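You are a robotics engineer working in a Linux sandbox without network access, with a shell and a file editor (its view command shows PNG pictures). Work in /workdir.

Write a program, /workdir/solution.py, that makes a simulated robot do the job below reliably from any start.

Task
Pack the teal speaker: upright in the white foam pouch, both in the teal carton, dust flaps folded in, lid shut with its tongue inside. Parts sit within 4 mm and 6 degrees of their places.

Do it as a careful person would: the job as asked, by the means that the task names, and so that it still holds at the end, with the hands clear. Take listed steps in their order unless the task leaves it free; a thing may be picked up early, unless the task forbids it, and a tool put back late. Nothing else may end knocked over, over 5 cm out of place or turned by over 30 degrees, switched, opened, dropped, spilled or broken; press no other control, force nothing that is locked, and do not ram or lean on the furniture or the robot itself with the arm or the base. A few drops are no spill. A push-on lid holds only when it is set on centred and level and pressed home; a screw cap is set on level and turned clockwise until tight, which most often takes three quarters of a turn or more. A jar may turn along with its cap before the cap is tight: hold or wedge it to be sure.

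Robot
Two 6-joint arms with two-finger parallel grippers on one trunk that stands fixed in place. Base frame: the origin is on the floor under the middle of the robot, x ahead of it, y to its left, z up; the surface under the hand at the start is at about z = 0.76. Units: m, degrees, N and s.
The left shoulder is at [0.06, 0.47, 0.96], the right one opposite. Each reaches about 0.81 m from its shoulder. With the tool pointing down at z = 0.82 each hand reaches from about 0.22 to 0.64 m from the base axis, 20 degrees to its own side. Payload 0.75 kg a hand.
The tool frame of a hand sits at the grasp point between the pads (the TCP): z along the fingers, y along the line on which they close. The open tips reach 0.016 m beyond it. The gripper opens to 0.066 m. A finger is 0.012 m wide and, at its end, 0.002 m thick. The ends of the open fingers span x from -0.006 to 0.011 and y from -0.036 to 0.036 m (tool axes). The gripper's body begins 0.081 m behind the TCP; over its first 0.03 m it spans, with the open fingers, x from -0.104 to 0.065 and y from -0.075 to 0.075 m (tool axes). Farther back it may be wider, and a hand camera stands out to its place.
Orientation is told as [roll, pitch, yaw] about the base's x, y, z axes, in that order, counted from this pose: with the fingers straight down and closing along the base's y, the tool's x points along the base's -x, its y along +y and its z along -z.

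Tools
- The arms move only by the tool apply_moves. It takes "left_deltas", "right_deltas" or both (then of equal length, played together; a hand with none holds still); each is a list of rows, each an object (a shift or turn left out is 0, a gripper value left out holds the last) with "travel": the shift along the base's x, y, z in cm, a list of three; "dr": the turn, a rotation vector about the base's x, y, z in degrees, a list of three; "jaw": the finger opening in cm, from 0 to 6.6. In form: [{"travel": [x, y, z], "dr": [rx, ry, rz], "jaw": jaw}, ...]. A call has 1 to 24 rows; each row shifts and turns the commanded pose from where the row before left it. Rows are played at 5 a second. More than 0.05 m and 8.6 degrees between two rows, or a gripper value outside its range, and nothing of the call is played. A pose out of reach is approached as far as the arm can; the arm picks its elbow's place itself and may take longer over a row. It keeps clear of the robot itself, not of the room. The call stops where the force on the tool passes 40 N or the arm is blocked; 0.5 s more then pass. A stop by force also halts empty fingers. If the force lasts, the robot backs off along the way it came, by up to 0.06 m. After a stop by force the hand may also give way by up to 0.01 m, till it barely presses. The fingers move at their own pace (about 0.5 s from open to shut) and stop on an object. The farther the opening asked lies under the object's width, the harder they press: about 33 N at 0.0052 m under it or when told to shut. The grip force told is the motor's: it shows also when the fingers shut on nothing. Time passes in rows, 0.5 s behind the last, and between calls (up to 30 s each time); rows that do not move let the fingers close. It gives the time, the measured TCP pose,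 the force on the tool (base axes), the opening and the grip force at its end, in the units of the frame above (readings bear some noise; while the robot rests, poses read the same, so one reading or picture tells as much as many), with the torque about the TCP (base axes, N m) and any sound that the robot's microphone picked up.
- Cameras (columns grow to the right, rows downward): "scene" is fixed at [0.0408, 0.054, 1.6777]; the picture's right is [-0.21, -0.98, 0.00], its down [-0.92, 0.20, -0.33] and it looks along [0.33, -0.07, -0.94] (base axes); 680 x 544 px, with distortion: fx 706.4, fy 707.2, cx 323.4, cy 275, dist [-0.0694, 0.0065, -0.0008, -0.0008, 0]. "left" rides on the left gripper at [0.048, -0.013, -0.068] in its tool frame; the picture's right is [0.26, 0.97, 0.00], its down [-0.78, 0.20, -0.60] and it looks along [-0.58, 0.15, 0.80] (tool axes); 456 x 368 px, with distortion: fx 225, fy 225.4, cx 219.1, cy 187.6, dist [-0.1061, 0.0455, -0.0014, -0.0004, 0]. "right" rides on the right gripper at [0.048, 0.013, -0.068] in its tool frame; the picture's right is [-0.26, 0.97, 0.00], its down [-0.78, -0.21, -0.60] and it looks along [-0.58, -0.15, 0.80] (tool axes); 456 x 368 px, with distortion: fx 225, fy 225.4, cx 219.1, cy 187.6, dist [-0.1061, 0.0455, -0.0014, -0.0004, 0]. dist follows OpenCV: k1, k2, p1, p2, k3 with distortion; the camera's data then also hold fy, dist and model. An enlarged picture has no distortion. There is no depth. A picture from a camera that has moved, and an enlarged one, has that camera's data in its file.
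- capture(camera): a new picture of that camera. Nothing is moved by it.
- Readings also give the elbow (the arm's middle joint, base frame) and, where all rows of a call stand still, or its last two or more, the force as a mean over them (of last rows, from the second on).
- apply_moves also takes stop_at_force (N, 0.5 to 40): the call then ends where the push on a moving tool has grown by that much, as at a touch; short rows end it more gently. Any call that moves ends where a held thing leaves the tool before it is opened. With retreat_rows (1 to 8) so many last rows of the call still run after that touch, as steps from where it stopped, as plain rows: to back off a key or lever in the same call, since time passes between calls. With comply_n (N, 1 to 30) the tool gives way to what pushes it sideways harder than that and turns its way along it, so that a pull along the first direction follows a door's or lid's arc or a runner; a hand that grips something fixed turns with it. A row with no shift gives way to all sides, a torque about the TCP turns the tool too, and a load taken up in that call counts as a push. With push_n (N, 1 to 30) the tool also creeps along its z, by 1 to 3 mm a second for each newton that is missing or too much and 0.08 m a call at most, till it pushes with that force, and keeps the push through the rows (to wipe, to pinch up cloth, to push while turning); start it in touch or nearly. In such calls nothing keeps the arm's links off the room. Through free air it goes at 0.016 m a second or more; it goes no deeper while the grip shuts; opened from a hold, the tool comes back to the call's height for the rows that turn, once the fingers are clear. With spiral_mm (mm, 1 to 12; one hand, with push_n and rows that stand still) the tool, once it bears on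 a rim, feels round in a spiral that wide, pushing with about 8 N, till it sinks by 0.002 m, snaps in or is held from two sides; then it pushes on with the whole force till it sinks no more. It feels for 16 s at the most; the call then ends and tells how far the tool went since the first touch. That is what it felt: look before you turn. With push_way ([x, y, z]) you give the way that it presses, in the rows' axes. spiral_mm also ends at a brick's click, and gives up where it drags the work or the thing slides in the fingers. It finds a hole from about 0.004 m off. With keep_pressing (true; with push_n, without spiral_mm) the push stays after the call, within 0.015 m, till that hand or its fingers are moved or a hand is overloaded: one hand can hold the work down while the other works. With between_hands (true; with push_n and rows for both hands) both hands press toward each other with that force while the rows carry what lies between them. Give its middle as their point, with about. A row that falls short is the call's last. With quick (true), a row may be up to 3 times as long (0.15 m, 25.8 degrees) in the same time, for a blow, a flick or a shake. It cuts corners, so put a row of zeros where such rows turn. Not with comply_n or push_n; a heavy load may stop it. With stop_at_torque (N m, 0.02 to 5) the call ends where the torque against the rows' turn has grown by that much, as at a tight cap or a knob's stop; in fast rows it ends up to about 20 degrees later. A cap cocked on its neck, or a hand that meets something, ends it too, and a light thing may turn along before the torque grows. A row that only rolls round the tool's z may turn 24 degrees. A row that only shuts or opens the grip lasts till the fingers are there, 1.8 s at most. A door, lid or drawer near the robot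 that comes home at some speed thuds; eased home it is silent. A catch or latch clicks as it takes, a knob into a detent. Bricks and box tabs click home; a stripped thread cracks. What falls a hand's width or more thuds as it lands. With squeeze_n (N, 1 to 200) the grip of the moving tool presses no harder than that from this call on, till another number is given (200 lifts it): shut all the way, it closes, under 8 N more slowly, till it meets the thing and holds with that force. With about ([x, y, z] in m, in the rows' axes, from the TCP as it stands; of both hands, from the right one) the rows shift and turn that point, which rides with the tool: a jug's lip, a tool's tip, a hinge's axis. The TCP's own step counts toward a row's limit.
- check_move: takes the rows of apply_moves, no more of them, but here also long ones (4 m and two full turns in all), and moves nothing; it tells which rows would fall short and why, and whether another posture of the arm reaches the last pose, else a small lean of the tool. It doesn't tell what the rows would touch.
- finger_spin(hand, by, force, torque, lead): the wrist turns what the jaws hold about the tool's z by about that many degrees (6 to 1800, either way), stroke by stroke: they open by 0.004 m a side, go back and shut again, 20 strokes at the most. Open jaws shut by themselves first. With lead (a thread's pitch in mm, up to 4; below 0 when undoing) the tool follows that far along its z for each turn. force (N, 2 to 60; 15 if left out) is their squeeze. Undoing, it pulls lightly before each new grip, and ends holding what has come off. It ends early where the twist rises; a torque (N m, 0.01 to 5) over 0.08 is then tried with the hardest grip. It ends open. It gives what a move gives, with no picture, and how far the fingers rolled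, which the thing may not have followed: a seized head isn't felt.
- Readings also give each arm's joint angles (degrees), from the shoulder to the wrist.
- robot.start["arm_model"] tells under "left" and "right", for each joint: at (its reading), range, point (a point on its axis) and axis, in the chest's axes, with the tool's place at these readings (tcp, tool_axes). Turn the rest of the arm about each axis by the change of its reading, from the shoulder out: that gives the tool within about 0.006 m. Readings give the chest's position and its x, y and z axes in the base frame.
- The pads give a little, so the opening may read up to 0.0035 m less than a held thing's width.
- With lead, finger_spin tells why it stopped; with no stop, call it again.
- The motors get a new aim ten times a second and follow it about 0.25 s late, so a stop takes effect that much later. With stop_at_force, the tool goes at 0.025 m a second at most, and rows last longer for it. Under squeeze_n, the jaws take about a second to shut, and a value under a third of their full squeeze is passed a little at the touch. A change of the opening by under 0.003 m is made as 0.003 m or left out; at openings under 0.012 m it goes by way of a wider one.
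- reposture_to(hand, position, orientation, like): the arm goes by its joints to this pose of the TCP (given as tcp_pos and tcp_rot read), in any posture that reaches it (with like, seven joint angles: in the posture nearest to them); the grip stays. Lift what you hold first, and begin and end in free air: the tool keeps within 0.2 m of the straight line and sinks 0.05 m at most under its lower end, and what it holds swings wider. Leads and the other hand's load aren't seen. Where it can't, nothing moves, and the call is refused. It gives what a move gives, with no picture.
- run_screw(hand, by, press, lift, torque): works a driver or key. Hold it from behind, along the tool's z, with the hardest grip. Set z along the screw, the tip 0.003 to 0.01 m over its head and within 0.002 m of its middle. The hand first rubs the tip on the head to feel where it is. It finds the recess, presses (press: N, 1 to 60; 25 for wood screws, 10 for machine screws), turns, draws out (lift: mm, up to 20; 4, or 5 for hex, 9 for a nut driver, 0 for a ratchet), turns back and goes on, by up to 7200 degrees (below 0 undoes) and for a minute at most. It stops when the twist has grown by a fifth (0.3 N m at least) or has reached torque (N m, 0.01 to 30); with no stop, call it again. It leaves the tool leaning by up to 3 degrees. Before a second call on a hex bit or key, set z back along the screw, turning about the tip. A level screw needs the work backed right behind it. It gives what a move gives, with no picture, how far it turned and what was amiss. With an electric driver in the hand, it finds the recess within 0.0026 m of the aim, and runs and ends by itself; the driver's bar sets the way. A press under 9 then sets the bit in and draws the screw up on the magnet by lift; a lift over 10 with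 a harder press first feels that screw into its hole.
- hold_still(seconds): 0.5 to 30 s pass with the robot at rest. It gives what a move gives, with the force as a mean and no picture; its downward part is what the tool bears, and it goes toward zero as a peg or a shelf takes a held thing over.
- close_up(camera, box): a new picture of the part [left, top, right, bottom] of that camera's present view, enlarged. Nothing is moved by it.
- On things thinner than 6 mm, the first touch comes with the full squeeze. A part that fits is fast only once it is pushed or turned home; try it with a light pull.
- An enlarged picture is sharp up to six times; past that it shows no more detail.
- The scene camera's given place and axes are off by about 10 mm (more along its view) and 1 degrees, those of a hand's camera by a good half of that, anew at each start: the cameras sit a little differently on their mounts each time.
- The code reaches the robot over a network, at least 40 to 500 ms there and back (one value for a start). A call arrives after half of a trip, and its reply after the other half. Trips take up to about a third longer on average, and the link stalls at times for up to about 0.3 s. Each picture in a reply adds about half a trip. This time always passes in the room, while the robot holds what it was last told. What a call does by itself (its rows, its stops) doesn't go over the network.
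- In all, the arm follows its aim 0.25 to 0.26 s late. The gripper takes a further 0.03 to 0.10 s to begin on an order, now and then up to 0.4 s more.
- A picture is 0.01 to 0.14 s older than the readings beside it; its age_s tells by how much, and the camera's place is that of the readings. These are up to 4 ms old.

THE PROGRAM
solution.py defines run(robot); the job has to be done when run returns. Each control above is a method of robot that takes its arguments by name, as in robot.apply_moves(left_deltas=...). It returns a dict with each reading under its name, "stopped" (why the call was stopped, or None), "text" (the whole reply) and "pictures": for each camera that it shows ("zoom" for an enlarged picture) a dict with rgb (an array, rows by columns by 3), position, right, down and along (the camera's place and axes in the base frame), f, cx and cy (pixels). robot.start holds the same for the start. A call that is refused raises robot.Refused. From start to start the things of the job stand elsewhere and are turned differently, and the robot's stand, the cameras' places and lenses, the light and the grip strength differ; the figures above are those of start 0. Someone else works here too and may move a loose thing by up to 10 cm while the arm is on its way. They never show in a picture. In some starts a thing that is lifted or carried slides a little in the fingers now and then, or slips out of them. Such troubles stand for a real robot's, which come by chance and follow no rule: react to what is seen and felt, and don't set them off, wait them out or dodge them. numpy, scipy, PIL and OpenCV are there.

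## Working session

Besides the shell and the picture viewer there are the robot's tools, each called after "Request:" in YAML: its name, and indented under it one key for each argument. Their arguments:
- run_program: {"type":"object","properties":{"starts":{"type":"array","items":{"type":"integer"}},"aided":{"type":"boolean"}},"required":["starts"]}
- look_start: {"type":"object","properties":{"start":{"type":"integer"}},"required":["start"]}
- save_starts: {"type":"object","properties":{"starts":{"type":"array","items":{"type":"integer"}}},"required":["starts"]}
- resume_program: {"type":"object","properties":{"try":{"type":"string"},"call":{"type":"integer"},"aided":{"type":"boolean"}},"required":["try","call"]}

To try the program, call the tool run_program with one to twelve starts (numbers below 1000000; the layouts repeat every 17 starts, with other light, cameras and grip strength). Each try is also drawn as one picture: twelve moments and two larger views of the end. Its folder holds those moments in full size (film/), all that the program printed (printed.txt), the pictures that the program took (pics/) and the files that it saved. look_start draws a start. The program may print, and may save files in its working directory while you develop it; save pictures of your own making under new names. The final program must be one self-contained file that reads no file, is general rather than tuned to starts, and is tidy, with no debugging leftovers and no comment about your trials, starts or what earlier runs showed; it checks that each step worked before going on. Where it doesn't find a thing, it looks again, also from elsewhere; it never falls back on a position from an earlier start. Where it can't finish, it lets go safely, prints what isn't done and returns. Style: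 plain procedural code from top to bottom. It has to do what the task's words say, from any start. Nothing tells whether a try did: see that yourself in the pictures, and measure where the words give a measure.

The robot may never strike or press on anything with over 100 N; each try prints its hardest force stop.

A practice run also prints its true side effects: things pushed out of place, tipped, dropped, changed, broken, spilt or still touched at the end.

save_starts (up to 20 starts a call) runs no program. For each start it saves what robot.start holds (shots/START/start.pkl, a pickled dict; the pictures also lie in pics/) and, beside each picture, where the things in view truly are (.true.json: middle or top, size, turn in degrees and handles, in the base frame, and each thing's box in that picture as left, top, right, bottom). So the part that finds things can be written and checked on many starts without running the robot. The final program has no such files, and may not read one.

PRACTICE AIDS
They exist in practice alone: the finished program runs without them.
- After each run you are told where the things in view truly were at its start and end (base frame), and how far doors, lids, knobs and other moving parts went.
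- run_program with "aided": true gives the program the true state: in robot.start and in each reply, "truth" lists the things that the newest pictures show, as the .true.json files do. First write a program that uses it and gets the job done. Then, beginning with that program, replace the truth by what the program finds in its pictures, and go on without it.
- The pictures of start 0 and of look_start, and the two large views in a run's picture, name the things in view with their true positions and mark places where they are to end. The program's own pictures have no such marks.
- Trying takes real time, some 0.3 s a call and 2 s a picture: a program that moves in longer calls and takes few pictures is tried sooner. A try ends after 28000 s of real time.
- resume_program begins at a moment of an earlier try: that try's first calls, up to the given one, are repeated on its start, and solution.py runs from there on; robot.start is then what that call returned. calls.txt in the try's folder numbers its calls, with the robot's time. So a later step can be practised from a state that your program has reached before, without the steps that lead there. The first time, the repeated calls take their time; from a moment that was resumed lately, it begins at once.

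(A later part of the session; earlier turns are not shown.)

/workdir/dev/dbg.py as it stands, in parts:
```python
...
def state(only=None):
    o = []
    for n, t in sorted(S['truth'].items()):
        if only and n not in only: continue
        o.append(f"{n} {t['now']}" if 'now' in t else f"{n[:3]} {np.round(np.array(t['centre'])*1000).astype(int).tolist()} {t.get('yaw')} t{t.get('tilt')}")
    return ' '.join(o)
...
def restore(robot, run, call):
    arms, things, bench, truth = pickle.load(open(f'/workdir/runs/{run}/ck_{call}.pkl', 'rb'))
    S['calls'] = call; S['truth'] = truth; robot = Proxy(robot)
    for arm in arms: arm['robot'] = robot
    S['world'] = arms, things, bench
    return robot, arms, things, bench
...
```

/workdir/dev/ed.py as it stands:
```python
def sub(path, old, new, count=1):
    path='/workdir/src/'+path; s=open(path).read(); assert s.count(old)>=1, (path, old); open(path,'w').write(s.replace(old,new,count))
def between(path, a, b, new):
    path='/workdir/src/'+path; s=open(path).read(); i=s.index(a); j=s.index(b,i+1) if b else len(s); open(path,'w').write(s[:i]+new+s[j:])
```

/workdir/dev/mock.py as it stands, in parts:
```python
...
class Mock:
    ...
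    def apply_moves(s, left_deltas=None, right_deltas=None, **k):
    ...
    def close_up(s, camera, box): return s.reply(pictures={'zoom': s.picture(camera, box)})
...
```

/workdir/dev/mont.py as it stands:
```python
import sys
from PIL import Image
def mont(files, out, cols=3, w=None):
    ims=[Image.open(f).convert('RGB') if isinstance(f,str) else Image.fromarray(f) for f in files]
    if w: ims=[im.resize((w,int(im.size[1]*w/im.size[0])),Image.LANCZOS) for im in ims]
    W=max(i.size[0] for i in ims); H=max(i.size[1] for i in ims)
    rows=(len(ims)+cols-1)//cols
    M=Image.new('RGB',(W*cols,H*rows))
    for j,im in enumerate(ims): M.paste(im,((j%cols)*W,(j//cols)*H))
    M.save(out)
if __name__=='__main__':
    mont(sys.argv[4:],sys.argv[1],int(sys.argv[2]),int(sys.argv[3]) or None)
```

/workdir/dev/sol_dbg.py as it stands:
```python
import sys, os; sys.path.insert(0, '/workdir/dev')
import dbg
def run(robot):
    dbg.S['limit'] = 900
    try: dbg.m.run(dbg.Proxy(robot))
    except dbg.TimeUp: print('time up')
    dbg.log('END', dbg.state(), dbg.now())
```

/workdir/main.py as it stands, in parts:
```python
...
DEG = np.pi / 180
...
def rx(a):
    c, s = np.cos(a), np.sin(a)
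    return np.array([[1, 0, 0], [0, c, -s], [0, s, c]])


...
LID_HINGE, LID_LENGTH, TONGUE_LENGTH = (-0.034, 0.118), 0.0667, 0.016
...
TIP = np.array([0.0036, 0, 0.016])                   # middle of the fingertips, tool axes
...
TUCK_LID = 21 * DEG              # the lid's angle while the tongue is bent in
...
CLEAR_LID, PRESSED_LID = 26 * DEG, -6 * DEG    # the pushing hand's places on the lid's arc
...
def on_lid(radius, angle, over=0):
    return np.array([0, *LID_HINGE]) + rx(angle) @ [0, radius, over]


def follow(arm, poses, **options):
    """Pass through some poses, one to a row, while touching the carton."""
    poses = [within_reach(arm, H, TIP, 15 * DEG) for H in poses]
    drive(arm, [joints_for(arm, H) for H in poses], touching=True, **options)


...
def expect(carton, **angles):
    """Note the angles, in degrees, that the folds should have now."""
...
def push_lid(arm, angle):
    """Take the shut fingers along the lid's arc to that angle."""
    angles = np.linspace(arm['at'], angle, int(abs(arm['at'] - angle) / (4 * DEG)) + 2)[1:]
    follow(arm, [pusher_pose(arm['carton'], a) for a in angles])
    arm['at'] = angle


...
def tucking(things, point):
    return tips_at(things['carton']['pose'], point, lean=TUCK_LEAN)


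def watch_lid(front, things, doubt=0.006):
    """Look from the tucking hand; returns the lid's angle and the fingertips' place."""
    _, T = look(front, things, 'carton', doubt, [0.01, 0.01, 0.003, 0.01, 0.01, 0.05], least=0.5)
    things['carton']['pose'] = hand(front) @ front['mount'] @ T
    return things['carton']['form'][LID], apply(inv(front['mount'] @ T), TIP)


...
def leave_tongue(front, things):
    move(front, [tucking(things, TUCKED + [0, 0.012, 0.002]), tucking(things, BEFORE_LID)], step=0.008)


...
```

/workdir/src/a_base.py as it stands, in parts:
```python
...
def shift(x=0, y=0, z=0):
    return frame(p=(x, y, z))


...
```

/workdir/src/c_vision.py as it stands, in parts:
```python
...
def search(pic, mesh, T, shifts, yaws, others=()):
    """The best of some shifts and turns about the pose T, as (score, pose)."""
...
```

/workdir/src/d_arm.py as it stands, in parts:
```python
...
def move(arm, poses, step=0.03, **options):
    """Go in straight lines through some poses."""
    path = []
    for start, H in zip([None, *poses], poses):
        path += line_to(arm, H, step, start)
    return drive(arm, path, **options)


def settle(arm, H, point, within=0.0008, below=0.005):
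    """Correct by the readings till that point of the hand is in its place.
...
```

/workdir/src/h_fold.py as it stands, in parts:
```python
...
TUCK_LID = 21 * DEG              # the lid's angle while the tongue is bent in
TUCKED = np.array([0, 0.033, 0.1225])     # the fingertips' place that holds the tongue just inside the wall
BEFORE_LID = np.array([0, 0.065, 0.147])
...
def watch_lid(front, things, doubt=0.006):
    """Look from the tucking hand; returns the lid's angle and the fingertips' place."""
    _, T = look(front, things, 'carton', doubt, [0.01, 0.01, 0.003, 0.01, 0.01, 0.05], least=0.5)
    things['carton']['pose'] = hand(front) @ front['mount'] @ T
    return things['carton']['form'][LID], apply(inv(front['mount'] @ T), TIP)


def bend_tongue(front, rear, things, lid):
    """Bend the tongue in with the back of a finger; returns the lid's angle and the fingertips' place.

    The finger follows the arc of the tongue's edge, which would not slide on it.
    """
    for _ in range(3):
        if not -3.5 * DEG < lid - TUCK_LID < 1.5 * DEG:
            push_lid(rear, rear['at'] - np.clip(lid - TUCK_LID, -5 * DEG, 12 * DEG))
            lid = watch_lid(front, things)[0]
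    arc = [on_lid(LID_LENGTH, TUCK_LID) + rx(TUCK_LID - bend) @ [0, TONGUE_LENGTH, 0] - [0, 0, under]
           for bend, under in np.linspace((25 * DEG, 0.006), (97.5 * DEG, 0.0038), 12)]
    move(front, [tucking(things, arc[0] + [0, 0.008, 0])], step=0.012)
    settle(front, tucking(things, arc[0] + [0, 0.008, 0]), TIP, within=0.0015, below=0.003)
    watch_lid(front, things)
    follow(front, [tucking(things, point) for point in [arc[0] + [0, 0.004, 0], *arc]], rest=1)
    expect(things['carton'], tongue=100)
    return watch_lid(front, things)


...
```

```bash
cd /workdir && awk -F'[][]' '$2>=186' runs/063_start67/dbg.txt | grep -v "nudge \[0.  0.  4.5\]" | sed -e 's/ \+/ /g' -e 's/change \[[^]]*\] tilt \[[^]]*\] vs truth \[[^]]*\]//' -e 's/car \[[^]]*\] [-0-9.]* t[0-9]*//g' -e 's/pou \[.*t0 tongue/tongue/' | cut -c1-150
```

```text
[188] settle [-0.8 0.1 -3.3] [ 1. -0.6 3.5] [ 1. -0.1 -1. ] turn [-0.3 -0.1 -0.2] elbow 131
[189] ! apply_moves None heard: thud
[190] follow miss [-0.1 -1. -1.4] elbow 68  lid 49.4 tongue 36.9
[190] push 46.0 tips [ -0.2 -5.3 154.6] F [-5.9, -9.6, 1.0]
[191] CK lower_lid  f+ 9.4 f- 9.4 lid 48.9 tongue 37.1 IN [-1.1 -0.9 4. 0. ] [0. 0. 4. 0.] t=395.3 real=1302
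[192] follow miss [ 0.8 -1. -0.7] elbow 65  lid 26.7 tongue 37.4
[192] push 26.0 tips [ 0.7 5.9 142.8] F [-6.3, -7.9, 1.5]
[194] look l carton fit 86 q0.76  folds [ 5.1 -0. 26.2 28.6] f+ 4.6 f- 4.6 lid 26.5 tongue 37.7
[194] watch lid 26.2 tips [ -2.1 63.5 142.2]
[195] follow miss [-0.2 -0.4 -1.7] elbow 64  lid 18.5 tongue 37.8
[195] push 20.8 tips [ -0.2 8.7 138. ] F [-5.7, -9.5, 2.5]
[196] look l carton fit 87 q0.83  folds [ 5.1 -0. 19.1 38.5] f+ 3.3 f- 3.3 lid 18.5 tongue 37.8
[196] watch lid 19.1 tips [ -2.6 62. 141.5]
[197] settle [ 0.7 1.1 -0.9] turn [-0.3 0. -0.4] elbow 120
[198] look l carton fit 88 q0.84  folds [ 5.1 -0. 19.2 27.9] f+ 3.3 f- 3.3 lid 18.7 tongue 37.9
[198] watch lid 19.2 tips [ 1. 53.5 134.3]
[199] ! apply_moves None heard: thud
[199] follow miss [ 0.1 0.8 -0.2] elbow 118  lid 19.1 tongue 98.1
[200] look l carton fit 89 q0.85  folds [ 9. -0. 19.2 99.2] f+ 3.4 f- 3.4 lid 19.1 tongue 98.4
[200] watch lid 19.2 tips [ 0.7 34.4 122.9]
[201] nudge [ 0.1 -1.4 -0.4] z 123.6 lid 19.1 tongue 103.6
[202] look l carton fit 90 q0.86  folds [ 13.5 0.2 19.2 104.3] f+ 3.4 f- 3.4 lid 19.1 tongue 103.9
[202] watch lid 19.2 tips [ 0.4 32.7 122.2]
[203] follow miss [ 0.8 -0.4 1.8] elbow 64  lid 10.5 tongue 110.0
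[203] push 9.7 tips [ 0.7 12. 132.8] F [-5.5, -8.8, 3.8]
[204] look l carton fit 91 q0.88  folds [ 9. 0.3 9.9 111.6] f+ 2.1 f- 2.1 lid 10.4 tongue 110.0
[204] watch lid 9.9 tips [ 0.7 32.7 121.9]
[205] CK tuck_tongue  f+ 1.9 f- 1.9 lid 9.3 tongue 94.0 IN [-1.1 -0.9 4. 0. ] [0. 0. 4. 0.] t=420.3 real=1453
[206] ! apply_moves None heard: thud, thud
[206] follow miss [0.5 1.3 6.7] elbow 63  lid -0.0 tongue 87.8
[206] push -6.0 tips [ 0.6 15.6 124.6] F [-2.3, -4.7, 6.2]
[214] CK ease_off  f+ 1.2 f- 1.2 lid 3.8 tongue 91.1 IN [-1.1 -0.9 4. 0. ] [0. 0. 4. 0.] t=467.5 real=1688
[215] follow miss [-0.8 0.9 0.6] elbow 65  lid 3.8 tongue 91.1
[215] push 26.0 tips [ -0.7 7.9 144.2] F [7.8, 10.0, -4.4]
[217] look l carton fit 92 q0.81  folds [ 4.5 0.3 4.8 88.1] f+ 1.2 f- 1.2 lid 3.8 tongue 91.1
[217] watch lid 4.8 tips [ -0.5 65.5 152.1]
[218] follow miss [0.6 2.4 6.8] elbow 63  lid -0.0 tongue 87.8
[218] push -6.0 tips [ 0.8 16.6 124.7] F [1.4, -0.1, 3.8]
[219] follow miss [-0.3 1. 0.4] elbow 64  lid 4.8 tongue 91.8
[219] push 26.0 tips [ -0.2 8. 143.9] F [7.5, 11.2, -3.6]
[220] ! apply_moves None heard: thud
[220] follow miss [0.1 1.4 6.6] elbow 63  lid -0.0 tongue 87.8
[220] push -6.0 tips [ 0.2 15.6 124.5] F [-6.7, -7.4, 5.9]
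[221] follow miss [-0.8 0.9 0.9] elbow 64  lid 3.3 tongue 90.7
[221] push 26.0 tips [ -0.7 7.9 144.4] F [7.4, 9.8, -3.8]
[222] look l carton fit 93 q0.80  folds [ 4.5 0.3 4.6 100.2] f+ 1.1 f- 1.1 lid 3.3 tongue 90.7
[222] watch lid 4.6 tips [ -0.6 65.6 152.4]
[223] follow miss [0.3 1.3 6.7] elbow 63  lid -0.0 tongue 87.8
[223] push -6.0 tips [ 0.4 15.5 124.7] F [-1.2, -1.5, 4.0]
[231] CK ease_off  f+ 1.0 f- 1.0 lid 2.7 tongue 90.2 IN [-1.1 -0.9 4. 0. ] [0. 0. 4. 0.] t=535.7 real=1966
[232] follow miss [0.2 0.9 3.3] elbow 64  lid 2.7 tongue 90.2
[232] push 26.0 tips [ 0.3 7.9 146.9] F [6.9, 11.2, -4.3]
[234] look l carton fit 94 q0.82  folds [ 4.5 0.3 4. 100.2] f+ 1.0 f- 1.0 lid 2.7 tongue 90.2
[234] watch lid 4.0 tips [ -0.1 65.7 153. ]
[235] follow miss [-0.4 0.9 6.7] elbow 63  lid -0.0 tongue 87.8
[235] push -6.0 tips [ -0.3 15.2 124.6] F [-6.1, -8.1, 4.4]
[236] ! apply_moves None heard: thud
[236] follow miss [0.1 1.6 3.1] elbow 63  lid 28.9 tongue 62.2
[236] push 26.0 tips [ 0.3 8.6 146.6] F [7.7, 11.1, -4.0]
[237] follow miss [0.5 1.4 7.2] elbow 62  lid 0.5 tongue 12.1
[237] push -6.0 tips [ 0.6 15.6 125.2] F [-1.6, -2.9, 2.2]
[238] follow miss [-0.4 0.5 3.6] elbow 64  lid 29.6 tongue 24.8
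[238] push 26.0 tips [ -0.4 7.5 147.1] F [7.0, 10.2, -4.0]
[239] look l carton fit 95 q0.81  folds [ 0. 76.5 29.4 17.3] f+ 5.1 f- 5.1 lid 29.6 tongue 24.8
[239] watch lid 29.4 tips [ 0. 67.9 153.7]
[240] follow miss [-0.1 -0.1 3.3] elbow 63  lid 21.1 tongue 24.9
[240] push 17.6 tips [ -0.1 10.2 140.6] F [-6.3, -11.0, 1.7]
[241] look l carton fit 96 q0.73  folds [ 0. 76.5 20.7 16. ] f+ 3.7 f- 3.7 lid 21.1 tongue 24.9
[241] watch lid 20.7 tips [ -0. 67.9 153.6]
[242] settle [-0.9 -0.2 -2.7] turn [-0.4 0.5 0.1] elbow 119
[243] look l carton fit 97 q0.74  folds [ 0. 76.5 20.9 15.6] f+ 3.7 f- 3.7 lid 21.2 tongue 25.1
[243] watch lid 20.9 tips [ -0.3 52. 132.1]
[244] follow miss [-0.6 1.7 -2.6] elbow 118  lid 11.9 tongue 25.4
[245] look l carton fit 98 q0.51  folds [ 13.5 -0. 24.1 100. ] f+ 2.3 f- 2.3 lid 11.6 tongue 23.8
[245] watch lid 24.1 tips [ -1.9 35.1 118.2]
[246] nudge [ 0.2 -2. 2. ] z 123.6 lid 10.2 tongue 16.2
[247] look l carton fit 99 q0.55  folds [18. -0. 22.8 97.1] f+ 2.1 f- 2.1 lid 10.2 tongue 16.0
[247] watch lid 22.8 tips [ -2.1 34.6 117. ]
[248] nudge [ 0.1 -1.6 2. ] z 125.3 lid 9.0 tongue 7.8
[249] look l carton fit 100 q0.54  folds [ 18. 0.3 22.3 100.1] f+ 1.9 f- 1.9 lid 8.9 tongue 7.5
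[249] watch lid 22.3 tips [ -2. 34.3 116.9]
[250] nudge [ 0.1 -1.3 2. ] z 126.8 lid 8.4 tongue 0.2
[251] look l carton fit 101 q0.56  folds [ 13.5 0.3 21.1 101.4] f+ 1.8 f- 1.8 lid 8.4 tongue -0.0
[251] watch lid 21.1 tips [ -3.8 32.6 114.2]
[252] follow miss [ 1.4 1. 14.2] elbow 63  lid 8.3 tongue -0.0
[252] push 4.5 tips [ 1.5 14.3 140.9] F [-6.5, -12.0, 6.8]
[253] look l carton fit 102 q0.55  folds [ 18. 0.3 20.9 103.8] f+ 1.8 f- 1.8 lid 8.3 tongue -0.0
[253] watch lid 20.9 tips [ -3.6 32.8 114.1]
[254] ! apply_moves None heard: thud, thud, thud
[254] follow miss [ 1.4 0.5 11. ] elbow 62  lid -0.0 tongue 0.1
[254] push -0.5 tips [ 1.4 14.4 133.6] F [-7.4, -9.7, 5.1]
[255] look l carton fit 103 q0.68  folds [13.4 0.3 16.1 42. ] f+ 0.6 f- 0.6 lid -0.0 tongue -0.0
[255] watch lid 16.1 tips [ -2.3 33.5 112.9]
[256] CK tuck_tongue  f+ 0.9 f- 0.9 lid 1.9 tongue 19.7 IN [-0.9 1.1 4. 0. ] [-0.8 2.1 4. -1. ] t=580.0 real=2159
[257] follow miss [0.1 0.6 6.8] elbow 63  lid -0.0 tongue 0.3
[257] push -6.0 tips [ 0.2 14.8 124.8] F [1.5, 0.7, 2.9]
[265] CK ease_off  f+ 2.4 f- 2.4 lid 12.5 tongue 19.8 IN [-0.9 1.1 4. 0. ] [-0.8 2.1 4. -1. ] t=627.0 real=2415
[266] follow miss [-0.5 0.9 4.8] elbow 64  lid 29.6 tongue 20.0
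[266] push 26.0 tips [ -0.4 7.9 148.3] F [8.1, 11.5, -4.2]
[269] look l carton fit 105 q0.61  folds [13.2 18. 21.5 99.2] f+ 5.1 f- 5.1 lid 29.6 tongue 20.0
[269] watch lid 21.5 tips [ 0.8 65.9 150.1]
[270] ! apply_moves None heard: thud
[270] follow miss [0.1 0.5 6.6] elbow 63  lid 0.0 tongue 0.4
[270] push -6.0 tips [ 0.1 14.7 124.6] F [-2.5, -4.1, 2.9]
[271] follow miss [0. 0.3 4.2] elbow 64  lid 29.6 tongue 19.6
[271] push 26.0 tips [ 0. 7.2 147.7] F [6.6, 10.5, -4.1]
[272] follow miss [0.2 1.1 8.7] elbow 63  lid 2.4 tongue 19.8
[272] push -6.0 tips [ 0.3 15.3 126.7] F [0.1, -0.1, 2.0]
[273] ! apply_moves None heard: thud
[273] follow miss [-0.2 1.6 6.1] elbow 63  lid 29.6 tongue 19.6
[273] push 26.0 tips [ -0. 8.6 149.6] F [6.4, 10.6, -3.2]
[274] look l carton fit 106 q0.57  folds [17.9 18. 21.6 9.1] f+ 5.1 f- 5.1 lid 29.6 tongue 19.6
[274] watch lid 21.6 tips [ 1.2 66.7 151.5]
[277] settle [-0.7 0.1 -3. ] [ 1.7 -0.6 2.3] [-0. -0.9 2.4] turn [0.4 0.1 0.2] elbow 117
[278] look l carton fit 107 q0.55  folds [18. 18.1 22.6 6.2] f+ 5.1 f- 5.1 lid 29.6 tongue 19.6
[278] watch lid 22.6 tips [ 0.1 52. 138.9]
[279] follow miss [-0.5 4.5 -5.4] elbow 116  lid 35.2 tongue 68.9
[280] look l carton fit 108 q0.56  folds [ 17.8 22.6 24.3 100.2] f+ 6.1 f- 6.1 lid 35.3 tongue 69.4
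[280] watch lid 24.3 tips [ -1.5 35.6 118.7]
[282] look l carton fit 109 q0.73  folds [ 18. 76.5 35.8 105.7] f+ 6.2 f- 6.2 lid 35.6 tongue 31.5
[282] watch lid 35.8 tips [ -0.4 64.9 158.4]
[283] follow miss [ 0. -0.4 5.9] elbow 63  lid 20.4 tongue 31.4
[283] push 14.0 tips [ -0. 10.9 140.4] F [-6.4, -10.7, 1.7]
[284] look l carton fit 110 q0.65  folds [ 9. 76.5 20.9 16.7] f+ 3.6 f- 3.6 lid 20.4 tongue 31.4
[284] watch lid 20.9 tips [ -1.1 63.4 157.7]
[285] settle [-1.1 0.4 -2.3] turn [-0.5 0.3 -0.3] elbow 119
[286] look l carton fit 111 q0.70  folds [ 9. 76.5 21.6 22.1] f+ 3.6 f- 3.6 lid 20.6 tongue 31.3
[286] watch lid 21.6 tips [ -1.1 52.5 132.9]
[287] ! apply_moves None heard: thud
[287] follow miss [-0.6 0.6 -3.6] elbow 117  lid 21.5 tongue 93.5
[288] look l carton fit 112 q0.89  folds [13.5 76.5 21.1 96.4] f+ 3.7 f- 3.7 lid 21.5 tongue 93.8
[288] watch lid 21.1 tips [ -1.2 34.1 119.3]
[289] nudge [ 0.1 -1.1 2. ] z 122.4 lid 21.4 tongue 99.7
[290] look l carton fit 113 q0.89  folds [ 13.5 76.5 21.1 101.7] f+ 3.7 f- 3.7 lid 21.4 tongue 100.0
[290] watch lid 21.1 tips [ -0.2 32.6 121. ]
[291] follow miss [0.4 0.6 8.8] elbow 62  lid 9.4 tongue 110.0
[291] push 0.9 tips [ 0.4 14.4 132.6] F [-5.8, -9.8, 2.7]
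[292] look l carton fit 114 q0.88  folds [ 9. 76.5 8.9 111.6] f+ 1.9 f- 1.9 lid 9.3 tongue 110.0
[292] watch lid 8.9 tips [ 0. 32.9 120.8]
[293] CK tuck_tongue  f+ 1.8 f- 1.8 lid 8.3 tongue 93.6 IN [-0.9 1.1 4. 0. ] [-0.9 2.1 4. -1. ] t=680.4 real=2640
[294] ! apply_moves None heard: thud
[294] follow miss [-0.4 0.7 8. ] elbow 63  lid 1.5 tongue 89.2
[294] push -6.0 tips [ -0.3 15. 125.9] F [0.1, 0.4, 2.3]
[302] CK ease_off  f+ 1.3 f- 1.3 lid 4.8 tongue 91.8 IN [-0.9 1.1 4. 0. ] [-0.9 2.1 4. -1. ] t=726.9 real=2845
[303] follow miss [-0.1 1.1 7.1] elbow 64  lid 4.8 tongue 91.8
[303] push 26.0 tips [ 0. 8. 150.6] F [7.6, 10.0, -3.6]
[305] look l carton fit 115 q0.82  folds [ 0. 76.6 5.9 100.2] f+ 1.3 f- 1.3 lid 4.8 tongue 91.8
[305] watch lid 5.9 tips [ -0.4 64.5 149.9]
[305] CK shut_lid  f+ 1.3 f- 1.3 lid 4.8 tongue 91.8 IN [-0.9 1.1 4. 0. ] [-0.9 2.1 4. -1. ] t=734.7 real=2876
[307] jaw 0.014 {} 0.014 0.0  lid 4.8 tongue 91.8
[309] jaw 0.066 {'squeeze_n': 200} 0.066 0.0  lid 4.8 tongue 91.8
[311] jaw 0.014 {} 0.014 0.1  lid 4.8 tongue 91.8
[313] jaw 0.066 {'squeeze_n': 200} 0.0655 0.0  lid 4.8 tongue 91.8
[315] END  f+ 1.3 f- 1.3 lid 4.8 tongue 91.8 t=755.7 real=2937
```

```bash
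cd /workdir && cat > dev/lid_an.py <<'EOF'
import sys, glob, re
import numpy as np
rows=[]
for f in sorted(sum((glob.glob('/workdir/runs/%s*/dbg.txt' % a) for a in sys.argv[1:]), [])):
    L=open(f).read().split('\n')
    try: k=next(i for i,l in enumerate(L) if 'CK tuck_tongue' in l)
    except StopIteration: continue
    k0=max(i for i,l in enumerate(L[:k]) if 'CK lower_lid' in l or 'CK get_behind' in l)
    num=lambda s:[float(x) for x in re.findall(r'-?\d+\.?\d*',s)]
    ev=[]
    for i in range(k0,k):
        l=L[i]
        if 'watch lid' in l:
            v=num(l.split('watch lid')[1]); p=L[i-1]
            seen=num(p.split('folds')[1].split(']')[0]); tr=num(p.split(' lid ')[1])
            ev.append(('w',v[0],v[2],v[3],seen[3],tr[0],tr[1]))
        elif 'nudge' in l: ev.append(('n',))
        elif ' push ' in l: ev.append(('p',))
    ws=[(j,e) for j,e in enumerate(ev) if e[0]=='w' and e[6]>80]
    if not ws: continue
    before=[e for j,e in ws if e[5]>15]; after=[e for j,e in ws if e[5]<=15]
    ease=next((l for l in L[k:] if 'CK ease_off' in l),None)
    if not ease or not before or not after: print(f, 'odd'); continue
    kk=L.index(ease); w=next((l for l in L[kk:] if 'watch lid' in l),'watch lid 99')
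    a=before[-1]; b=after[-1]
    rows.append((f.split('/')[-2][:3]+'/'+f.split('/')[-2][9:], *before[0][2:4], sum(e[0]=='n' for e in ev), *a[1:], len(after), b[1], b[2], b[5], b[6], float(re.search(r'lid (-?[\d.]+)',ease)[1]), num(w.split('watch lid')[1])[0]))
print('run | first y z | nudges | seen lid, y, z, tongue | true lid tongue | n seen-lid y lid tongue | final seen')
for r in sorted(rows,key=lambda r:r[5]): print('%-8s %.1f %.1f | %d | %.1f %.1f %.1f %5.1f | %.1f %5.1f | %d %4.1f %.1f %4.1f %5.1f | %4.1f %4.1f'%r)
EOF
python dev/lid_an.py 056 057 060 063
```

```text
run | first y z | nudges | seen lid, y, z, tongue | true lid tongue | n seen-lid y lid tongue | final seen
056/43   34.3 120.4 | 1 | 21.0 31.6 122.7 104.7 | 20.2 104.6 | 1  7.8 33.4  6.6 110.0 |  0.8  1.8
057/40   31.6 121.0 | 0 | 21.4 31.6 121.0 100.1 | 20.6 105.7 | 1  9.4 33.0  8.8 109.2 |  1.2  2.4
063/70   34.3 120.6 | 1 | 21.8 31.6 122.4 101.1 | 21.2 100.2 | 1  9.1 32.1  8.7 110.0 |  0.4  1.6
060/61   31.9 121.7 | 0 | 19.6 31.9 121.7  78.4 | 19.4  99.7 | 1  7.5 32.3  7.1 110.0 |  0.0  1.8
063/71   32.0 122.2 | 0 | 22.7 32.0 122.2 100.2 | 22.6  98.1 | 1  9.0 32.4  8.1 110.0 |  0.0  1.3
056/37   32.2 120.6 | 0 | 20.8 32.2 120.6  99.1 | 20.6  96.8 | 1  8.5 31.8  7.7 108.5 |  0.0  1.4
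057/49   34.9 121.3 | 1 | 21.7 32.3 122.8 100.3 | 21.1 100.0 | 1  8.5 32.5  7.7 110.0 |  1.7  3.1
060/53   34.1 121.1 | 1 | 20.3 32.3 122.3 102.7 | 19.6 102.0 | 1  8.5 32.8  7.5 110.0 |  1.4  2.6
060/51   32.4 119.2 | 0 | 23.8 32.4 119.2  98.1 | 23.7  95.5 | 1  9.9 31.9  9.6 108.5 |  0.0  1.5
063/69   32.4 122.1 | 0 | 20.1 32.4 122.1 102.2 | 19.4 102.1 | 1 10.3 32.5  9.4 110.0 |  0.3  1.5
063/72   32.4 121.5 | 0 | 18.5 32.4 121.5 100.0 | 17.9 105.6 | 1 11.3 32.3 11.1 110.0 |  2.3  3.2
063/68   34.7 120.9 | 1 | 18.7 32.5 122.6 102.5 | 18.3 101.9 | 1  9.8 31.6  8.7 110.0 |  1.7  3.0
057/47   32.6 121.2 | 0 | 20.3 32.6 121.2  97.9 | 20.5  95.7 | 1  8.9 31.5  8.5 110.0 |  0.0  1.1
057/38   34.6 121.2 | 1 | 17.7 32.7 121.9 100.9 | 17.0 104.6 | 1 10.4 32.6 10.4 110.0 |  0.9  1.9
057/39   32.7 121.7 | 0 | 20.3 32.7 121.7 101.9 | 20.2 100.5 | 1  9.4 33.0  8.6 110.0 |  1.2  2.0
063/64   32.7 121.4 | 0 | 20.1 32.7 121.4 100.3 | 19.3  99.8 | 1  9.8 32.4  9.0 110.0 |  0.1  2.1
063/67   34.4 122.9 | 1 | 19.2 32.7 122.2 104.3 | 19.1 103.9 | 1  9.9 32.7 10.4 110.0 |  3.8  4.8
063/63   32.8 122.4 | 0 | 19.7 32.8 122.4  98.5 | 19.5  96.6 | 1  8.1 32.6  7.5 108.6 |  0.0  1.1
057/44   32.9 122.4 | 0 | 18.2 32.9 122.4 103.1 | 17.5 102.4 | 1 10.2 32.6 10.0 110.0 |  0.5  1.5
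063/62   32.9 121.8 | 0 | 20.5 32.9 121.8  96.7 | 20.5  94.1 | 1  8.1 32.1  7.1 106.7 |  0.0  1.4
060/57   34.2 121.1 | 1 | 20.8 33.0 122.3  73.9 | 20.5  93.4 | 1  8.7 32.8  7.8  99.2 |  0.0  1.3
063/65   33.0 121.8 | 0 | 18.4 33.0 121.8  82.2 | 18.3  96.9 | 1  8.0 32.7  7.7 100.4 |  0.0  1.0
063/66   33.0 120.7 | 0 | 21.5 33.0 120.7 100.0 | 21.1  91.7 | 1  7.3 32.8  6.1  97.2 |  0.0  1.3
056/35   33.1 120.6 | 0 | 20.8 33.1 120.6  98.1 | 21.1  96.1 | 1  9.5 32.6  9.9 105.5 |  0.0  1.2
057/46   33.2 120.6 | 0 | 20.5 33.2 120.6 100.0 | 20.4  92.4 | 1  8.7 32.7  7.7  99.6 |  0.0  1.3
060/55   33.4 122.0 | 0 | 22.2 33.4 122.0 100.0 | 21.8  91.1 | 1  8.4 32.8  7.5 101.8 |  0.0  1.4
056/36   33.5 120.0 | 0 | 21.5 33.5 120.0  97.4 | 21.6  94.5 | 1  7.4 32.9  7.1 110.0 |  0.0  1.9
057/48   33.6 121.7 | 0 | 19.1 33.6 121.7  79.2 | 18.9  99.2 | 1  8.5 33.3  8.0 110.0 |  0.3  1.6
060/52   33.6 121.5 | 0 | 16.5 33.6 121.5  85.9 | 16.2  95.1 | 2 13.3 33.3 13.0  94.5 |  0.0  1.5
057/45   33.7 122.6 | 0 | 20.8 33.7 122.6 100.0 | 20.6  91.6 | 1  5.5 33.4  5.0  91.7 |  0.0  1.1
060/54   33.7 121.3 | 0 | 19.8 33.7 121.3  78.1 | 19.6  95.9 | 1  8.0 33.3  7.3 108.1 |  0.0  1.5
063/1001 33.7 121.1 | 0 | 20.6 33.7 121.1  97.2 | 20.4  94.6 | 1  8.8 33.1  8.0 105.5 |  0.0  1.5
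057/41   33.8 120.1 | 0 | 20.2 33.8 120.1  99.6 | 20.2  92.6 | 1  7.1 33.5  6.4  99.1 |  0.0  0.9
060/50   33.8 120.3 | 0 | 20.0 33.8 120.3  79.5 | 19.8  94.3 | 1  8.0 33.4  7.4 103.0 |  0.0  1.8
060/58   33.8 120.5 | 0 | 19.3 33.8 120.5  97.1 | 19.1  94.6 | 1  6.5 33.6  5.5 101.8 |  0.0  1.3
060/56   33.9 122.6 | 0 | 22.1 33.9 122.6  96.0 | 22.0  93.2 | 1  7.8 33.5  7.0 110.0 |  0.0  1.2
060/59   33.9 122.5 | 0 | 21.0 33.9 122.5  97.2 | 20.8  95.0 | 1  8.2 33.5  7.4 108.9 |  0.1  1.2
060/60   33.9 121.1 | 0 | 21.4 33.9 121.1  96.0 | 21.0  92.5 | 1  8.2 33.4  6.9 104.4 |  0.0  1.7
```

```bash
cd /workdir && cat > solution.py <<'EOF'
import numpy as np
def run(robot):
    def go(tag, row, n):
        for _ in range(n): r = robot.apply_moves(left_deltas=[row] * 24)
        print(tag, r['left_tcp_pos'], r['left_tcp_rot'])
    go('slack', dict(travel=[0, -0.1, 0], dr=[0, 0, 0.3]), 1)
    go('y-0.004 x8 = 7.7mm, 0.04deg = 7.7', dict(travel=[0, -0.004, 0], dr=[0, 0, 0.04]), 8)
    go('y-0.014 x4 = 13.4mm, 0.14deg = 13.4', dict(travel=[0, -0.014, 0], dr=[0, 0, 0.14]), 4)
    go('y-0.016 x4 = 15.4mm, 0.004deg = 0.4', dict(travel=[0, -0.016, 0], dr=[0, 0, 0.004]), 4)
    go('y-0.045 x2 = 21.6mm, 0.16deg = 7.7', dict(travel=[0, -0.045, 0], dr=[0, 0, 0.16]), 2)
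    go('back', dict(travel=[0, 0, 0.1]), 1)
    go('z 0.01875 x8 = 36mm', dict(travel=[0, 0, 0.01875]), 8)
EOF
```

```text
(no output)
```

Request:
run_program:
  starts: [3]
  aided: true

```text
start 3: the program ran to its end; ended at 151 s after 28 calls; force stops 0; side effects: none; picture: runs/064_start3/film.png
truly, at the start (base frame, m): teal carton middle [0.371, 0.135, 0.819], turned 3.0 degrees; white foam pouch middle [0.44, -0.2, 0.805], turned 123.0 degrees; teal speaker middle [0.32, -0.077, 0.808], turned 30.0 degrees; left teal dust flap middle [0.438, 0.137, 0.889], turned to 132.0 degrees (shut 0.0, open 90.0); right teal dust flap middle [0.304, 0.13, 0.889], turned to 132.0 degrees (shut 0.0, open 90.0); teal carton lid middle [0.374, 0.076, 0.899], turned to 140.1 degrees (shut 0.0, open 90.0); tongue of the teal carton middle [0.375, 0.056, 0.926], turned to 100.0 degrees (shut 90.0, open 0.0); right dust flap middle [0.621, 0.218, 0.894], turned to 90.0 degrees (shut 0.0, open 90.0); volume knob middle [0.554, 0.033, 0.85], turned to 60.0 degrees (shut 0.0, open 120.0); tuck flap middle [0.653, 0.163, 0.952], turned to 12.0 degrees (shut 90.0, open 0.0); left dust flap middle [0.623, 0.106, 0.894], turned to 90.0 degrees (shut 0.0, open 90.0); carton lid middle [0.655, 0.163, 0.911], turned to 90.0 degrees (shut 0.0, open 90.0); power key middle [0.557, 0.006, 0.846], slid to -0.0 (shut 0.0, open 0.002); speaker carton middle [0.621, 0.162, 0.819], turned 91.0 degrees; portable speaker middle [0.555, 0.009, 0.802], turned -86.0 degrees; right dust flap middle [0.695, 0.225, 0.894], turned to 90.0 degrees (shut 0.0, open 90.0)
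truly, at the end (base frame, m): teal carton middle [0.371, 0.135, 0.819], turned 3.0 degrees; white foam pouch middle [0.44, -0.2, 0.805], turned 123.0 degrees; teal speaker middle [0.32, -0.077, 0.808], turned 30.0 degrees; tongue of the teal carton middle [0.375, 0.056, 0.926], turned to 100.0 degrees (shut 90.0, open 0.0); teal carton lid middle [0.374, 0.076, 0.899], turned to 140.1 degrees (shut 0.0, open 90.0); left teal dust flap middle [0.438, 0.137, 0.889], turned to 132.0 degrees (shut 0.0, open 90.0); right teal dust flap middle [0.304, 0.13, 0.889], turned to 132.0 degrees (shut 0.0, open 90.0); volume knob middle [0.554, 0.033, 0.85], turned to 60.0 degrees (shut 0.0, open 120.0); left dust flap middle [0.623, 0.106, 0.894], turned to 90.0 degrees (shut 0.0, open 90.0); tuck flap middle [0.653, 0.163, 0.952], turned to 12.0 degrees (shut 90.0, open 0.0); power key middle [0.557, 0.006, 0.846], slid to -0.0 (shut 0.0, open 0.002); right dust flap middle [0.621, 0.218, 0.894], turned to 90.0 degrees (shut 0.0, open 90.0); carton lid middle [0.655, 0.163, 0.911], turned to 90.0 degrees (shut 0.0, open 90.0); portable speaker middle [0.555, 0.009, 0.802], turned -86.0 degrees; carrying strap middle [0.558, -0.036, 0.809], turned to -0.0 degrees (shut 0.0, open 180.0); volume knob middle [0.563, -0.087, 0.85], turned to 60.0 degrees (shut 0.0, open 120.0)
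truly, parts that move: left teal dust flap turns from 0 (shut) to 90 (open) degrees: 132 at the start, 132 to 132 on the way, 132 at the end; right teal dust flap turns from 0 (shut) to 90 (open) degrees: 132 at the start, 132 to 132 on the way, 132 at the end; teal carton lid turns from 0 (shut) to 90 (open) degrees: 140.1 at the start, 140.1 to 140.1 on the way, 140.1 at the end; tongue of the teal carton turns from 90 (shut) to 0 (open) degrees: 100 at the start, 100 to 100 on the way, 100 at the end; right dust flap turns from 0 (shut) to 90 (open) degrees: 90 at the start, 90 to 90 on the way, 90 at the end; volume knob turns from 0 (shut) to 120 (open) degrees: 60 at the start, 60 to 60 on the way, 60 at the end; tuck flap turns from 90 (shut) to 0 (open) degrees: 12 at the start, 12 to 12 on the way, 12 at the end; left dust flap turns from 0 (shut) to 90 (open) degrees: 90 at the start, 90 to 90 on the way, 90 at the end
slack [0.373, 0.165, 1.0042] [1.2, 1.0, 7.2]
y-0.004 x8 = 7.7mm, 0.04deg = 7.7 [0.3743, 0.1623, 1.0037] [1.0, 0.6, 14.4]
y-0.014 x4 = 13.4mm, 0.14deg = 13.4 [0.3741, 0.1549, 1.0042] [1.1, 0.3, 27.9]
y-0.016 x4 = 15.4mm, 0.004deg = 0.4 [0.3745, 0.1369, 1.0035] [1.2, 0.3, 28.0]
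y-0.045 x2 = 21.6mm, 0.16deg = 7.7 [0.3751, 0.1172, 1.0039] [1.1, 0.0, 36.0]
back [0.3747, 0.116, 1.0266] [1.1, 0.0, 36.0]
z 0.01875 x8 = 36mm [0.3744, 0.1146, 1.0655] [1.3, 0.0, 36.0]
```

```bash
cd /workdir && cp dev/sol_dbg.py solution.py; python dev/mont.py /tmp/m.png 3 420 runs/063_start67/fit_{089,095,097,098,105,106}.jpg
```

```text
(no output)
```

View /tmp/m.png

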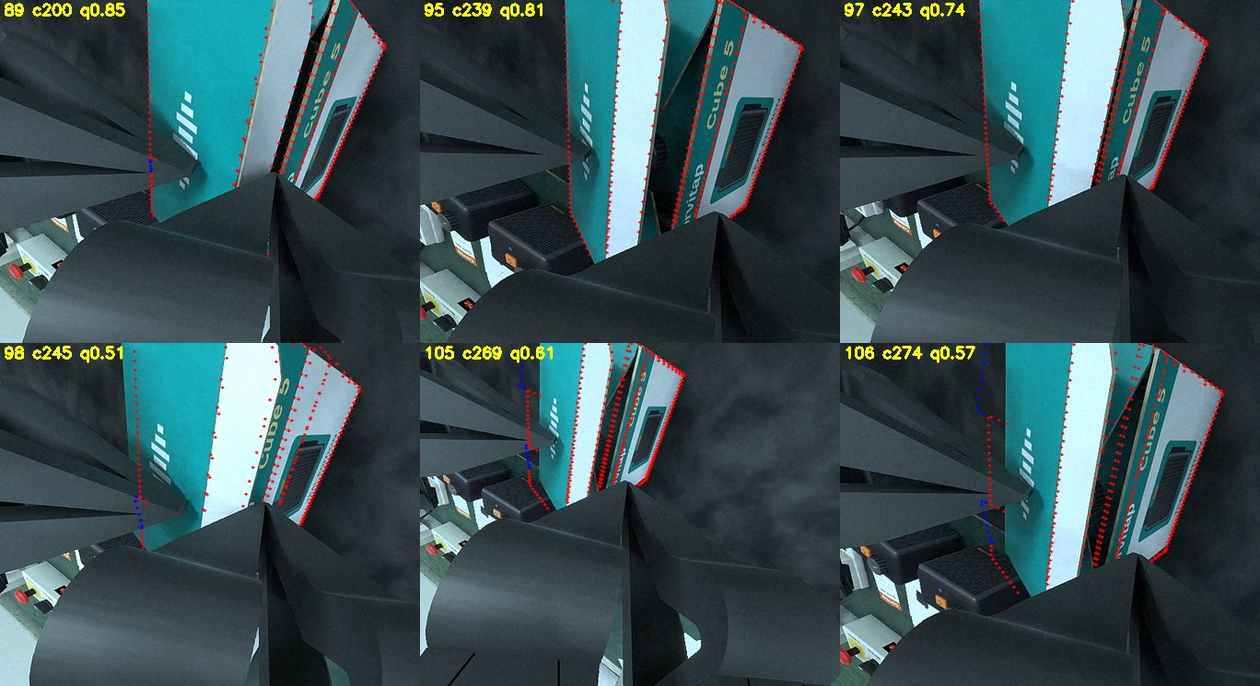

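```bash
cd /workdir && cat runs/0{56,57,60,63}_*/dbg.txt | grep -B1 "watch lid" | grep -o " q0\.[0-9]*" | sort | uniq -c | tr '\n' ' '; cat dev/ed.py; cat dev/exp.py | head -30
cat > dev/exp.py <<'EOF'
import sys; sys.path.insert(0, '/workdir/dev')
import dbg
from dbg import *
m = dbg.m
def run(robot):
    robot, arms, things, bench = dbg.restore(robot, '063_start67', 231)
    front, rear = arms; carton = things['carton']
    rear['aim'] = shift(z=0.0048) @ rear['aim']
    def st(tag): robot.close_up(camera='left', box=[100, 60, 400, 330]); print(tag, state(['carton', 'lid', 'tongue']), flush=True)
    def flatten():
        for angle in (CLEAR_LID, PRESSED_LID) * 2 + (CLEAR_LID,): m.push_lid(rear, angle)
        m.expect(carton, lid=29, tongue=23)
        return m.watch_lid(front, things)[0]
    m.push_lid(rear, CLEAR_LID); m.push_lid(rear, PRESSED_LID)
    def point(lid, bend, under, out): return on_lid(LID_LENGTH, lid) + rx(lid - bend * DEG) @ [0, TONGUE_LENGTH, 0] + [0, out, -under]
    L = TUCK_LID
    ways = {
     'above': [point(L, 23, -0.005, -0.001), point(L, 23, 0.0, -0.001), point(L, 23, 0.004, -0.001), point(L, 23, 0.008, -0.001), point(L, 23, 0.011, -0.001)] + [point(L, b, u, 0) for b, u in np.linspace((51, 0.0052), (96, 0.0038), 8)],
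     'out': [point(L, 25, 0.004, 0.008), point(L, 25, 0.004, 0.004)] + [point(L, b, u, o) for b, u, o in np.linspace((25, 0.004, 0.0015), (51, 0.0065, 0.0008), 5)] + [point(L, b, u, 0) for b, u in np.linspace((58, 0.0062), (96, 0.0038), 7)],
     'plain': [point(L, 25, 0.006, 0.008), point(L, 25, 0.006, 0.004)] + [point(L, b, u, 0) for b, u in np.linspace((25, 0.006), (96, 0.0038), 12)]}
    for name in ('above', 'out', 'above', 'out', 'plain'):
        lid = flatten(); way = ways[name]
        for _ in range(3):
            if not -2 * DEG < lid - L < 1.5 * DEG:
                m.push_lid(rear, rear['at'] - np.clip(lid - L, -5 * DEG, 12 * DEG)); lid = m.watch_lid(front, things)[0]
        m.move(front, [tucking(things, way[0])], step=0.012); m.settle(front, tucking(things, way[0]), TIP, within=0.0015, below=0.003)
        tips = m.watch_lid(front, things)[1]; print('==', name, ((tips - way[0]) * 1000).round(1), state(['lid', 'tongue']))
        m.follow(front, [tucking(things, p) for p in way[1:6]], rest=1); st(' half')
        m.follow(front, [tucking(things, p) for p in way[6:]], rest=1); st(' end')
        m.leave_tongue(front, things)
EOF
cat > solution.py <<'EOF'
import sys; sys.path.insert(0, '/workdir/dev')
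from exp import run
EOF
sed -n 228,233p runs/063_start67/calls.txt
```

```text
      1  q0.51       1  q0.54       3  q0.55       2  q0.56       1  q0.57       2  q0.61       1  q0.62       1  q0.63       1  q0.64       2  q0.65       1  q0.66       1  q0.67       4  q0.68       7  q0.69       6  q0.70       8  q0.71       6  q0.72      13  q0.73       9  q0.74       5  q0.75      18  q0.76       8  q0.77      12  q0.78      13  q0.79      14  q0.80      16  q0.81      20  q0.82      17  q0.83      21  q0.84      12  q0.85      11  q0.86       9  q0.87      13  q0.88       5  q0.89       3  q0.90       1  q0.92 def sub(path, old, new, count=1):
    path='/workdir/src/'+path; s=open(path).read(); assert s.count(old)>=1, (path, old); open(path,'w').write(s.replace(old,new,count))
def between(path, a, b, new):
    path='/workdir/src/'+path; s=open(path).read(); i=s.index(a); j=s.index(b,i+1) if b else len(s); open(path,'w').write(s[:i]+new+s[j:])
import sys; sys.path.insert(0, '/workdir/dev')
import dbg
from dbg import *
def run(robot):
    robot, arms, things, bench = restore(robot, '058_start39', 220)
    things['carton']['carried'] = 1
    m.shows_speaker(arms[0], things, 'carton')
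    m.pack(arms, things, bench['area'])
    for arm in arms[::-1]: m.make_ready(arms, arm, things)
    m.shut_carton(arms, things)
    m.withdraw(arms)
    log('END', state(), now())
    print(things['carton']['seats'], rel('speaker', 'pouch'), rel('pouch', 'carton'))
228 518.7 s apply_moves
229 524.3 s apply_moves
230 530.0 s apply_moves
231 535.7 s apply_moves
232 537.5 s apply_moves
233 543.4 s hold_still
```

Request:
resume_program:
  try: "063_start67"
  call: 231
  aided: true

```text
start 67: the program ran to its end; ended at 695 s after 93 calls; force stops 0; side effects: gift lid is still touched; picture: runs/065_start67/film.png
truly, at the start (base frame, m): teal carton middle [0.432, 0.155, 0.819], turned 1.0 degrees; white foam pouch middle [0.397, 0.02, 0.805], turned -67.0 degrees; teal speaker middle [0.314, -0.168, 0.808], turned -16.0 degrees; right teal dust flap middle [0.364, 0.152, 0.889], turned to 132.0 degrees (shut 0.0, open 90.0); tongue of the teal carton middle [0.433, 0.076, 0.926], turned to 100.0 degrees (shut 90.0, open 0.0); teal carton lid middle [0.433, 0.096, 0.899], turned to 140.1 degrees (shut 0.0, open 90.0); left teal dust flap middle [0.499, 0.155, 0.889], turned to 132.0 degrees (shut 0.0, open 90.0); power key middle [0.562, -0.114, 0.846], slid to -0.0 (shut 0.0, open 0.002); volume knob middle [0.563, -0.087, 0.85], turned to 60.0 degrees (shut 0.0, open 120.0); volume knob middle [0.565, -0.207, 0.85], turned to 60.0 degrees (shut 0.0, open 120.0); carrying strap middle [0.555, -0.156, 0.809], turned to -0.0 degrees (shut 0.0, open 180.0); power key middle [0.567, -0.234, 0.846], slid to -0.0 (shut 0.0, open 0.002); volume knob middle [0.554, 0.033, 0.85], turned to 60.0 degrees (shut 0.0, open 120.0); portable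 speaker middle [0.56, -0.111, 0.802], turned -96.0 degrees; power key middle [0.557, 0.006, 0.846], slid to -0.0 (shut 0.0, open 0.002); carrying strap middle [0.558, -0.036, 0.809], turned to -0.0 degrees (shut 0.0, open 180.0)
truly, at the end (base frame, m): teal carton middle [0.361, 0.146, 0.819], turned 5.0 degrees; white foam pouch middle [0.36, 0.146, 0.809], turned 5.0 degrees; teal speaker middle [0.359, 0.145, 0.816], turned -174.0 degrees; teal carton lid middle [0.361, 0.141, 0.894], turned to 28.9 degrees (shut 0.0, open 90.0); tongue of the teal carton middle [0.358, 0.178, 0.909], turned to 36.0 degrees (shut 90.0, open 0.0); left teal dust flap middle [0.399, 0.148, 0.878], turned to 5.0 degrees (shut 0.0, open 90.0); right teal dust flap middle [0.322, 0.141, 0.878], turned to 5.0 degrees (shut 0.0, open 90.0); volume knob middle [0.554, 0.033, 0.85], turned to 60.0 degrees (shut 0.0, open 120.0); power key middle [0.557, 0.006, 0.846], slid to -0.0 (shut 0.0, open 0.002); portable speaker middle [0.555, 0.009, 0.802], turned -86.0 degrees; left dust flap middle [0.623, 0.106, 0.894], turned to 90.0 degrees (shut 0.0, open 90.0); right dust flap middle [0.621, 0.218, 0.894], turned to 90.0 degrees (shut 0.0, open 90.0); speaker carton middle [0.621, 0.162, 0.819], turned 91.0 degrees; carrying strap middle [0.558, -0.036, 0.809], turned to -0.0 degrees (shut 0.0, open 180.0); carton lid middle [0.655, 0.163, 0.911], turned to 90.0 degrees (shut 0.0, open 90.0); tuck flap middle [0.653, 0.163, 0.952], turned to 12.0 degrees (shut 90.0, open 0.0)
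truly, parts that move: right teal dust flap turns from 0 (shut) to 90 (open) degrees: 132 at the start, -0 to 132.7 on the way, 5 at the end; tongue of the teal carton turns from 90 (shut) to 0 (open) degrees: 100 at the start, 0.4 to 110 on the way, 36 at the end; teal carton lid turns from 0 (shut) to 90 (open) degrees: 140.1 at the start, -0 to 147.1 on the way, 28.9 at the end; left teal dust flap turns from 0 (shut) to 90 (open) degrees: 132 at the start, -0 to 132.1 on the way, 5 at the end; power key slides from 0 (shut) to 2 (open) mm: -0 at the start, -0 to -0 on the way, -0 at the end; volume knob turns from 0 (shut) to 120 (open) degrees: 60 at the start, 60 to 60 on the way, 60 at the end; volume knob turns from 0 (shut) to 120 (open) degrees: 60 at the start, 60 to 60 on the way, 60 at the end; carrying strap turns from 0 (shut) to 180 (open) degrees: -0 at the start, -0 to -0 on the way, -0 at the end
== above [-0.2  1.  -1.9] lid 17.0 tongue 21.8
 half car [360, 146, 819] 6.0 t0 lid 16.5 tongue 50.5
 end car [360, 146, 819] 6.0 t0 lid 16.0 tongue 101.9
== out [0.6 0.1 1.2] lid 17.5 tongue 21.7
 half car [360, 146, 819] 6.0 t0 lid 17.7 tongue 32.6
 end car [360, 146, 819] 5.0 t0 lid 17.9 tongue 97.7
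== above [ 0.4 -0.4  2.2] lid 24.0 tongue 33.8
 half car [360, 146, 819] 5.0 t0 lid 18.6 tongue 61.4
 end car [360, 146, 819] 5.0 t0 lid 21.0 tongue 100.7
== out [-0.5 -2.2  1.5] lid 21.5 tongue 21.7
 half car [360, 146, 819] 5.0 t0 lid 21.0 tongue 21.8
 end car [360, 146, 819] 5.0 t0 lid 21.4 tongue 65.6
== plain [0.9 0.4 2.4] lid 23.7 tongue 20.6
 half car [361, 146, 819] 5.0 t0 lid 24.4 tongue 20.7
 end car [361, 146, 819] 5.0 t0 lid 28.6 tongue 85.4
```

```bash
cd /workdir && python - <<'EOF'
import sys; sys.path.insert(0,'dev')
from ed import *
sub('h_fold.py', "TUCKED = np.array([0, 0.033, 0.1225])     #", "TUCKED = np.array([0, 0.0337, 0.1215])    #")
sub('h_fold.py', "least=0.5)", "least=0.6)")
between('h_fold.py', "    The finger follows the arc", "    for _ in range(3):\n        if not -3.5", '''    The finger comes down on the tongue's edge, as a push from the front could meet a flat tongue end on.
    It then follows the arc of that edge, which would not slide on it.
    """
''')
between('h_fold.py', "    arc = [on_lid(LID_LENGTH, TUCK_LID)", "    expect(things['carton'], tongue=100)", '''    bends = np.r_[np.linspace((29, -0.0065), (29, 0.0093), 5), np.linspace((51, 0.0052), (96, 0.0038), 8)]
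    way = [tucking(things, on_lid(LID_LENGTH, TUCK_LID) + rx(TUCK_LID - bend * DEG) @ [0, TONGUE_LENGTH, 0]
                   - [0, 0.0008 * (bend < 30), under]) for bend, under in bends]
''')
EOF
grep -n "def bend_tongue" -A26 src/h_fold.py
```

```text
124:def bend_tongue(front, rear, things, lid):
125-    """Bend the tongue in with the back of a finger; returns the lid's angle and the fingertips' place.
126-
127-    The finger comes down on the tongue's edge, as a push from the front could meet a flat tongue end on.
128-    It then follows the arc of that edge, which would not slide on it.
129-    """
130-    for _ in range(3):
131-        if not -3.5 * DEG < lid - TUCK_LID < 1.5 * DEG:
132-            push_lid(rear, rear['at'] - np.clip(lid - TUCK_LID, -5 * DEG, 12 * DEG))
133-            lid = watch_lid(front, things)[0]
134-    bends = np.r_[np.linspace((29, -0.0065), (29, 0.0093), 5), np.linspace((51, 0.0052), (96, 0.0038), 8)]
135-    way = [tucking(things, on_lid(LID_LENGTH, TUCK_LID) + rx(TUCK_LID - bend * DEG) @ [0, TONGUE_LENGTH, 0]
136-                   - [0, 0.0008 * (bend < 30), under]) for bend, under in bends]
137-    expect(things['carton'], tongue=100)
138-    return watch_lid(front, things)
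139-
140-
141-def leave_tongue(front, things):
142-    move(front, [tucking(things, TUCKED + [0, 0.012, 0.002]), tucking(things, BEFORE_LID)], step=0.008)
143-
144-
145-def tuck_tongue(front, rear, things, lid):
146-    """Bend the tongue in and lower the lid till the tongue is behind the front wall.
147-
148-    It is bent no farther and no longer than needed, as it must keep its spring to hold the lid.
149-    """
150-    for _ in range(3):
```

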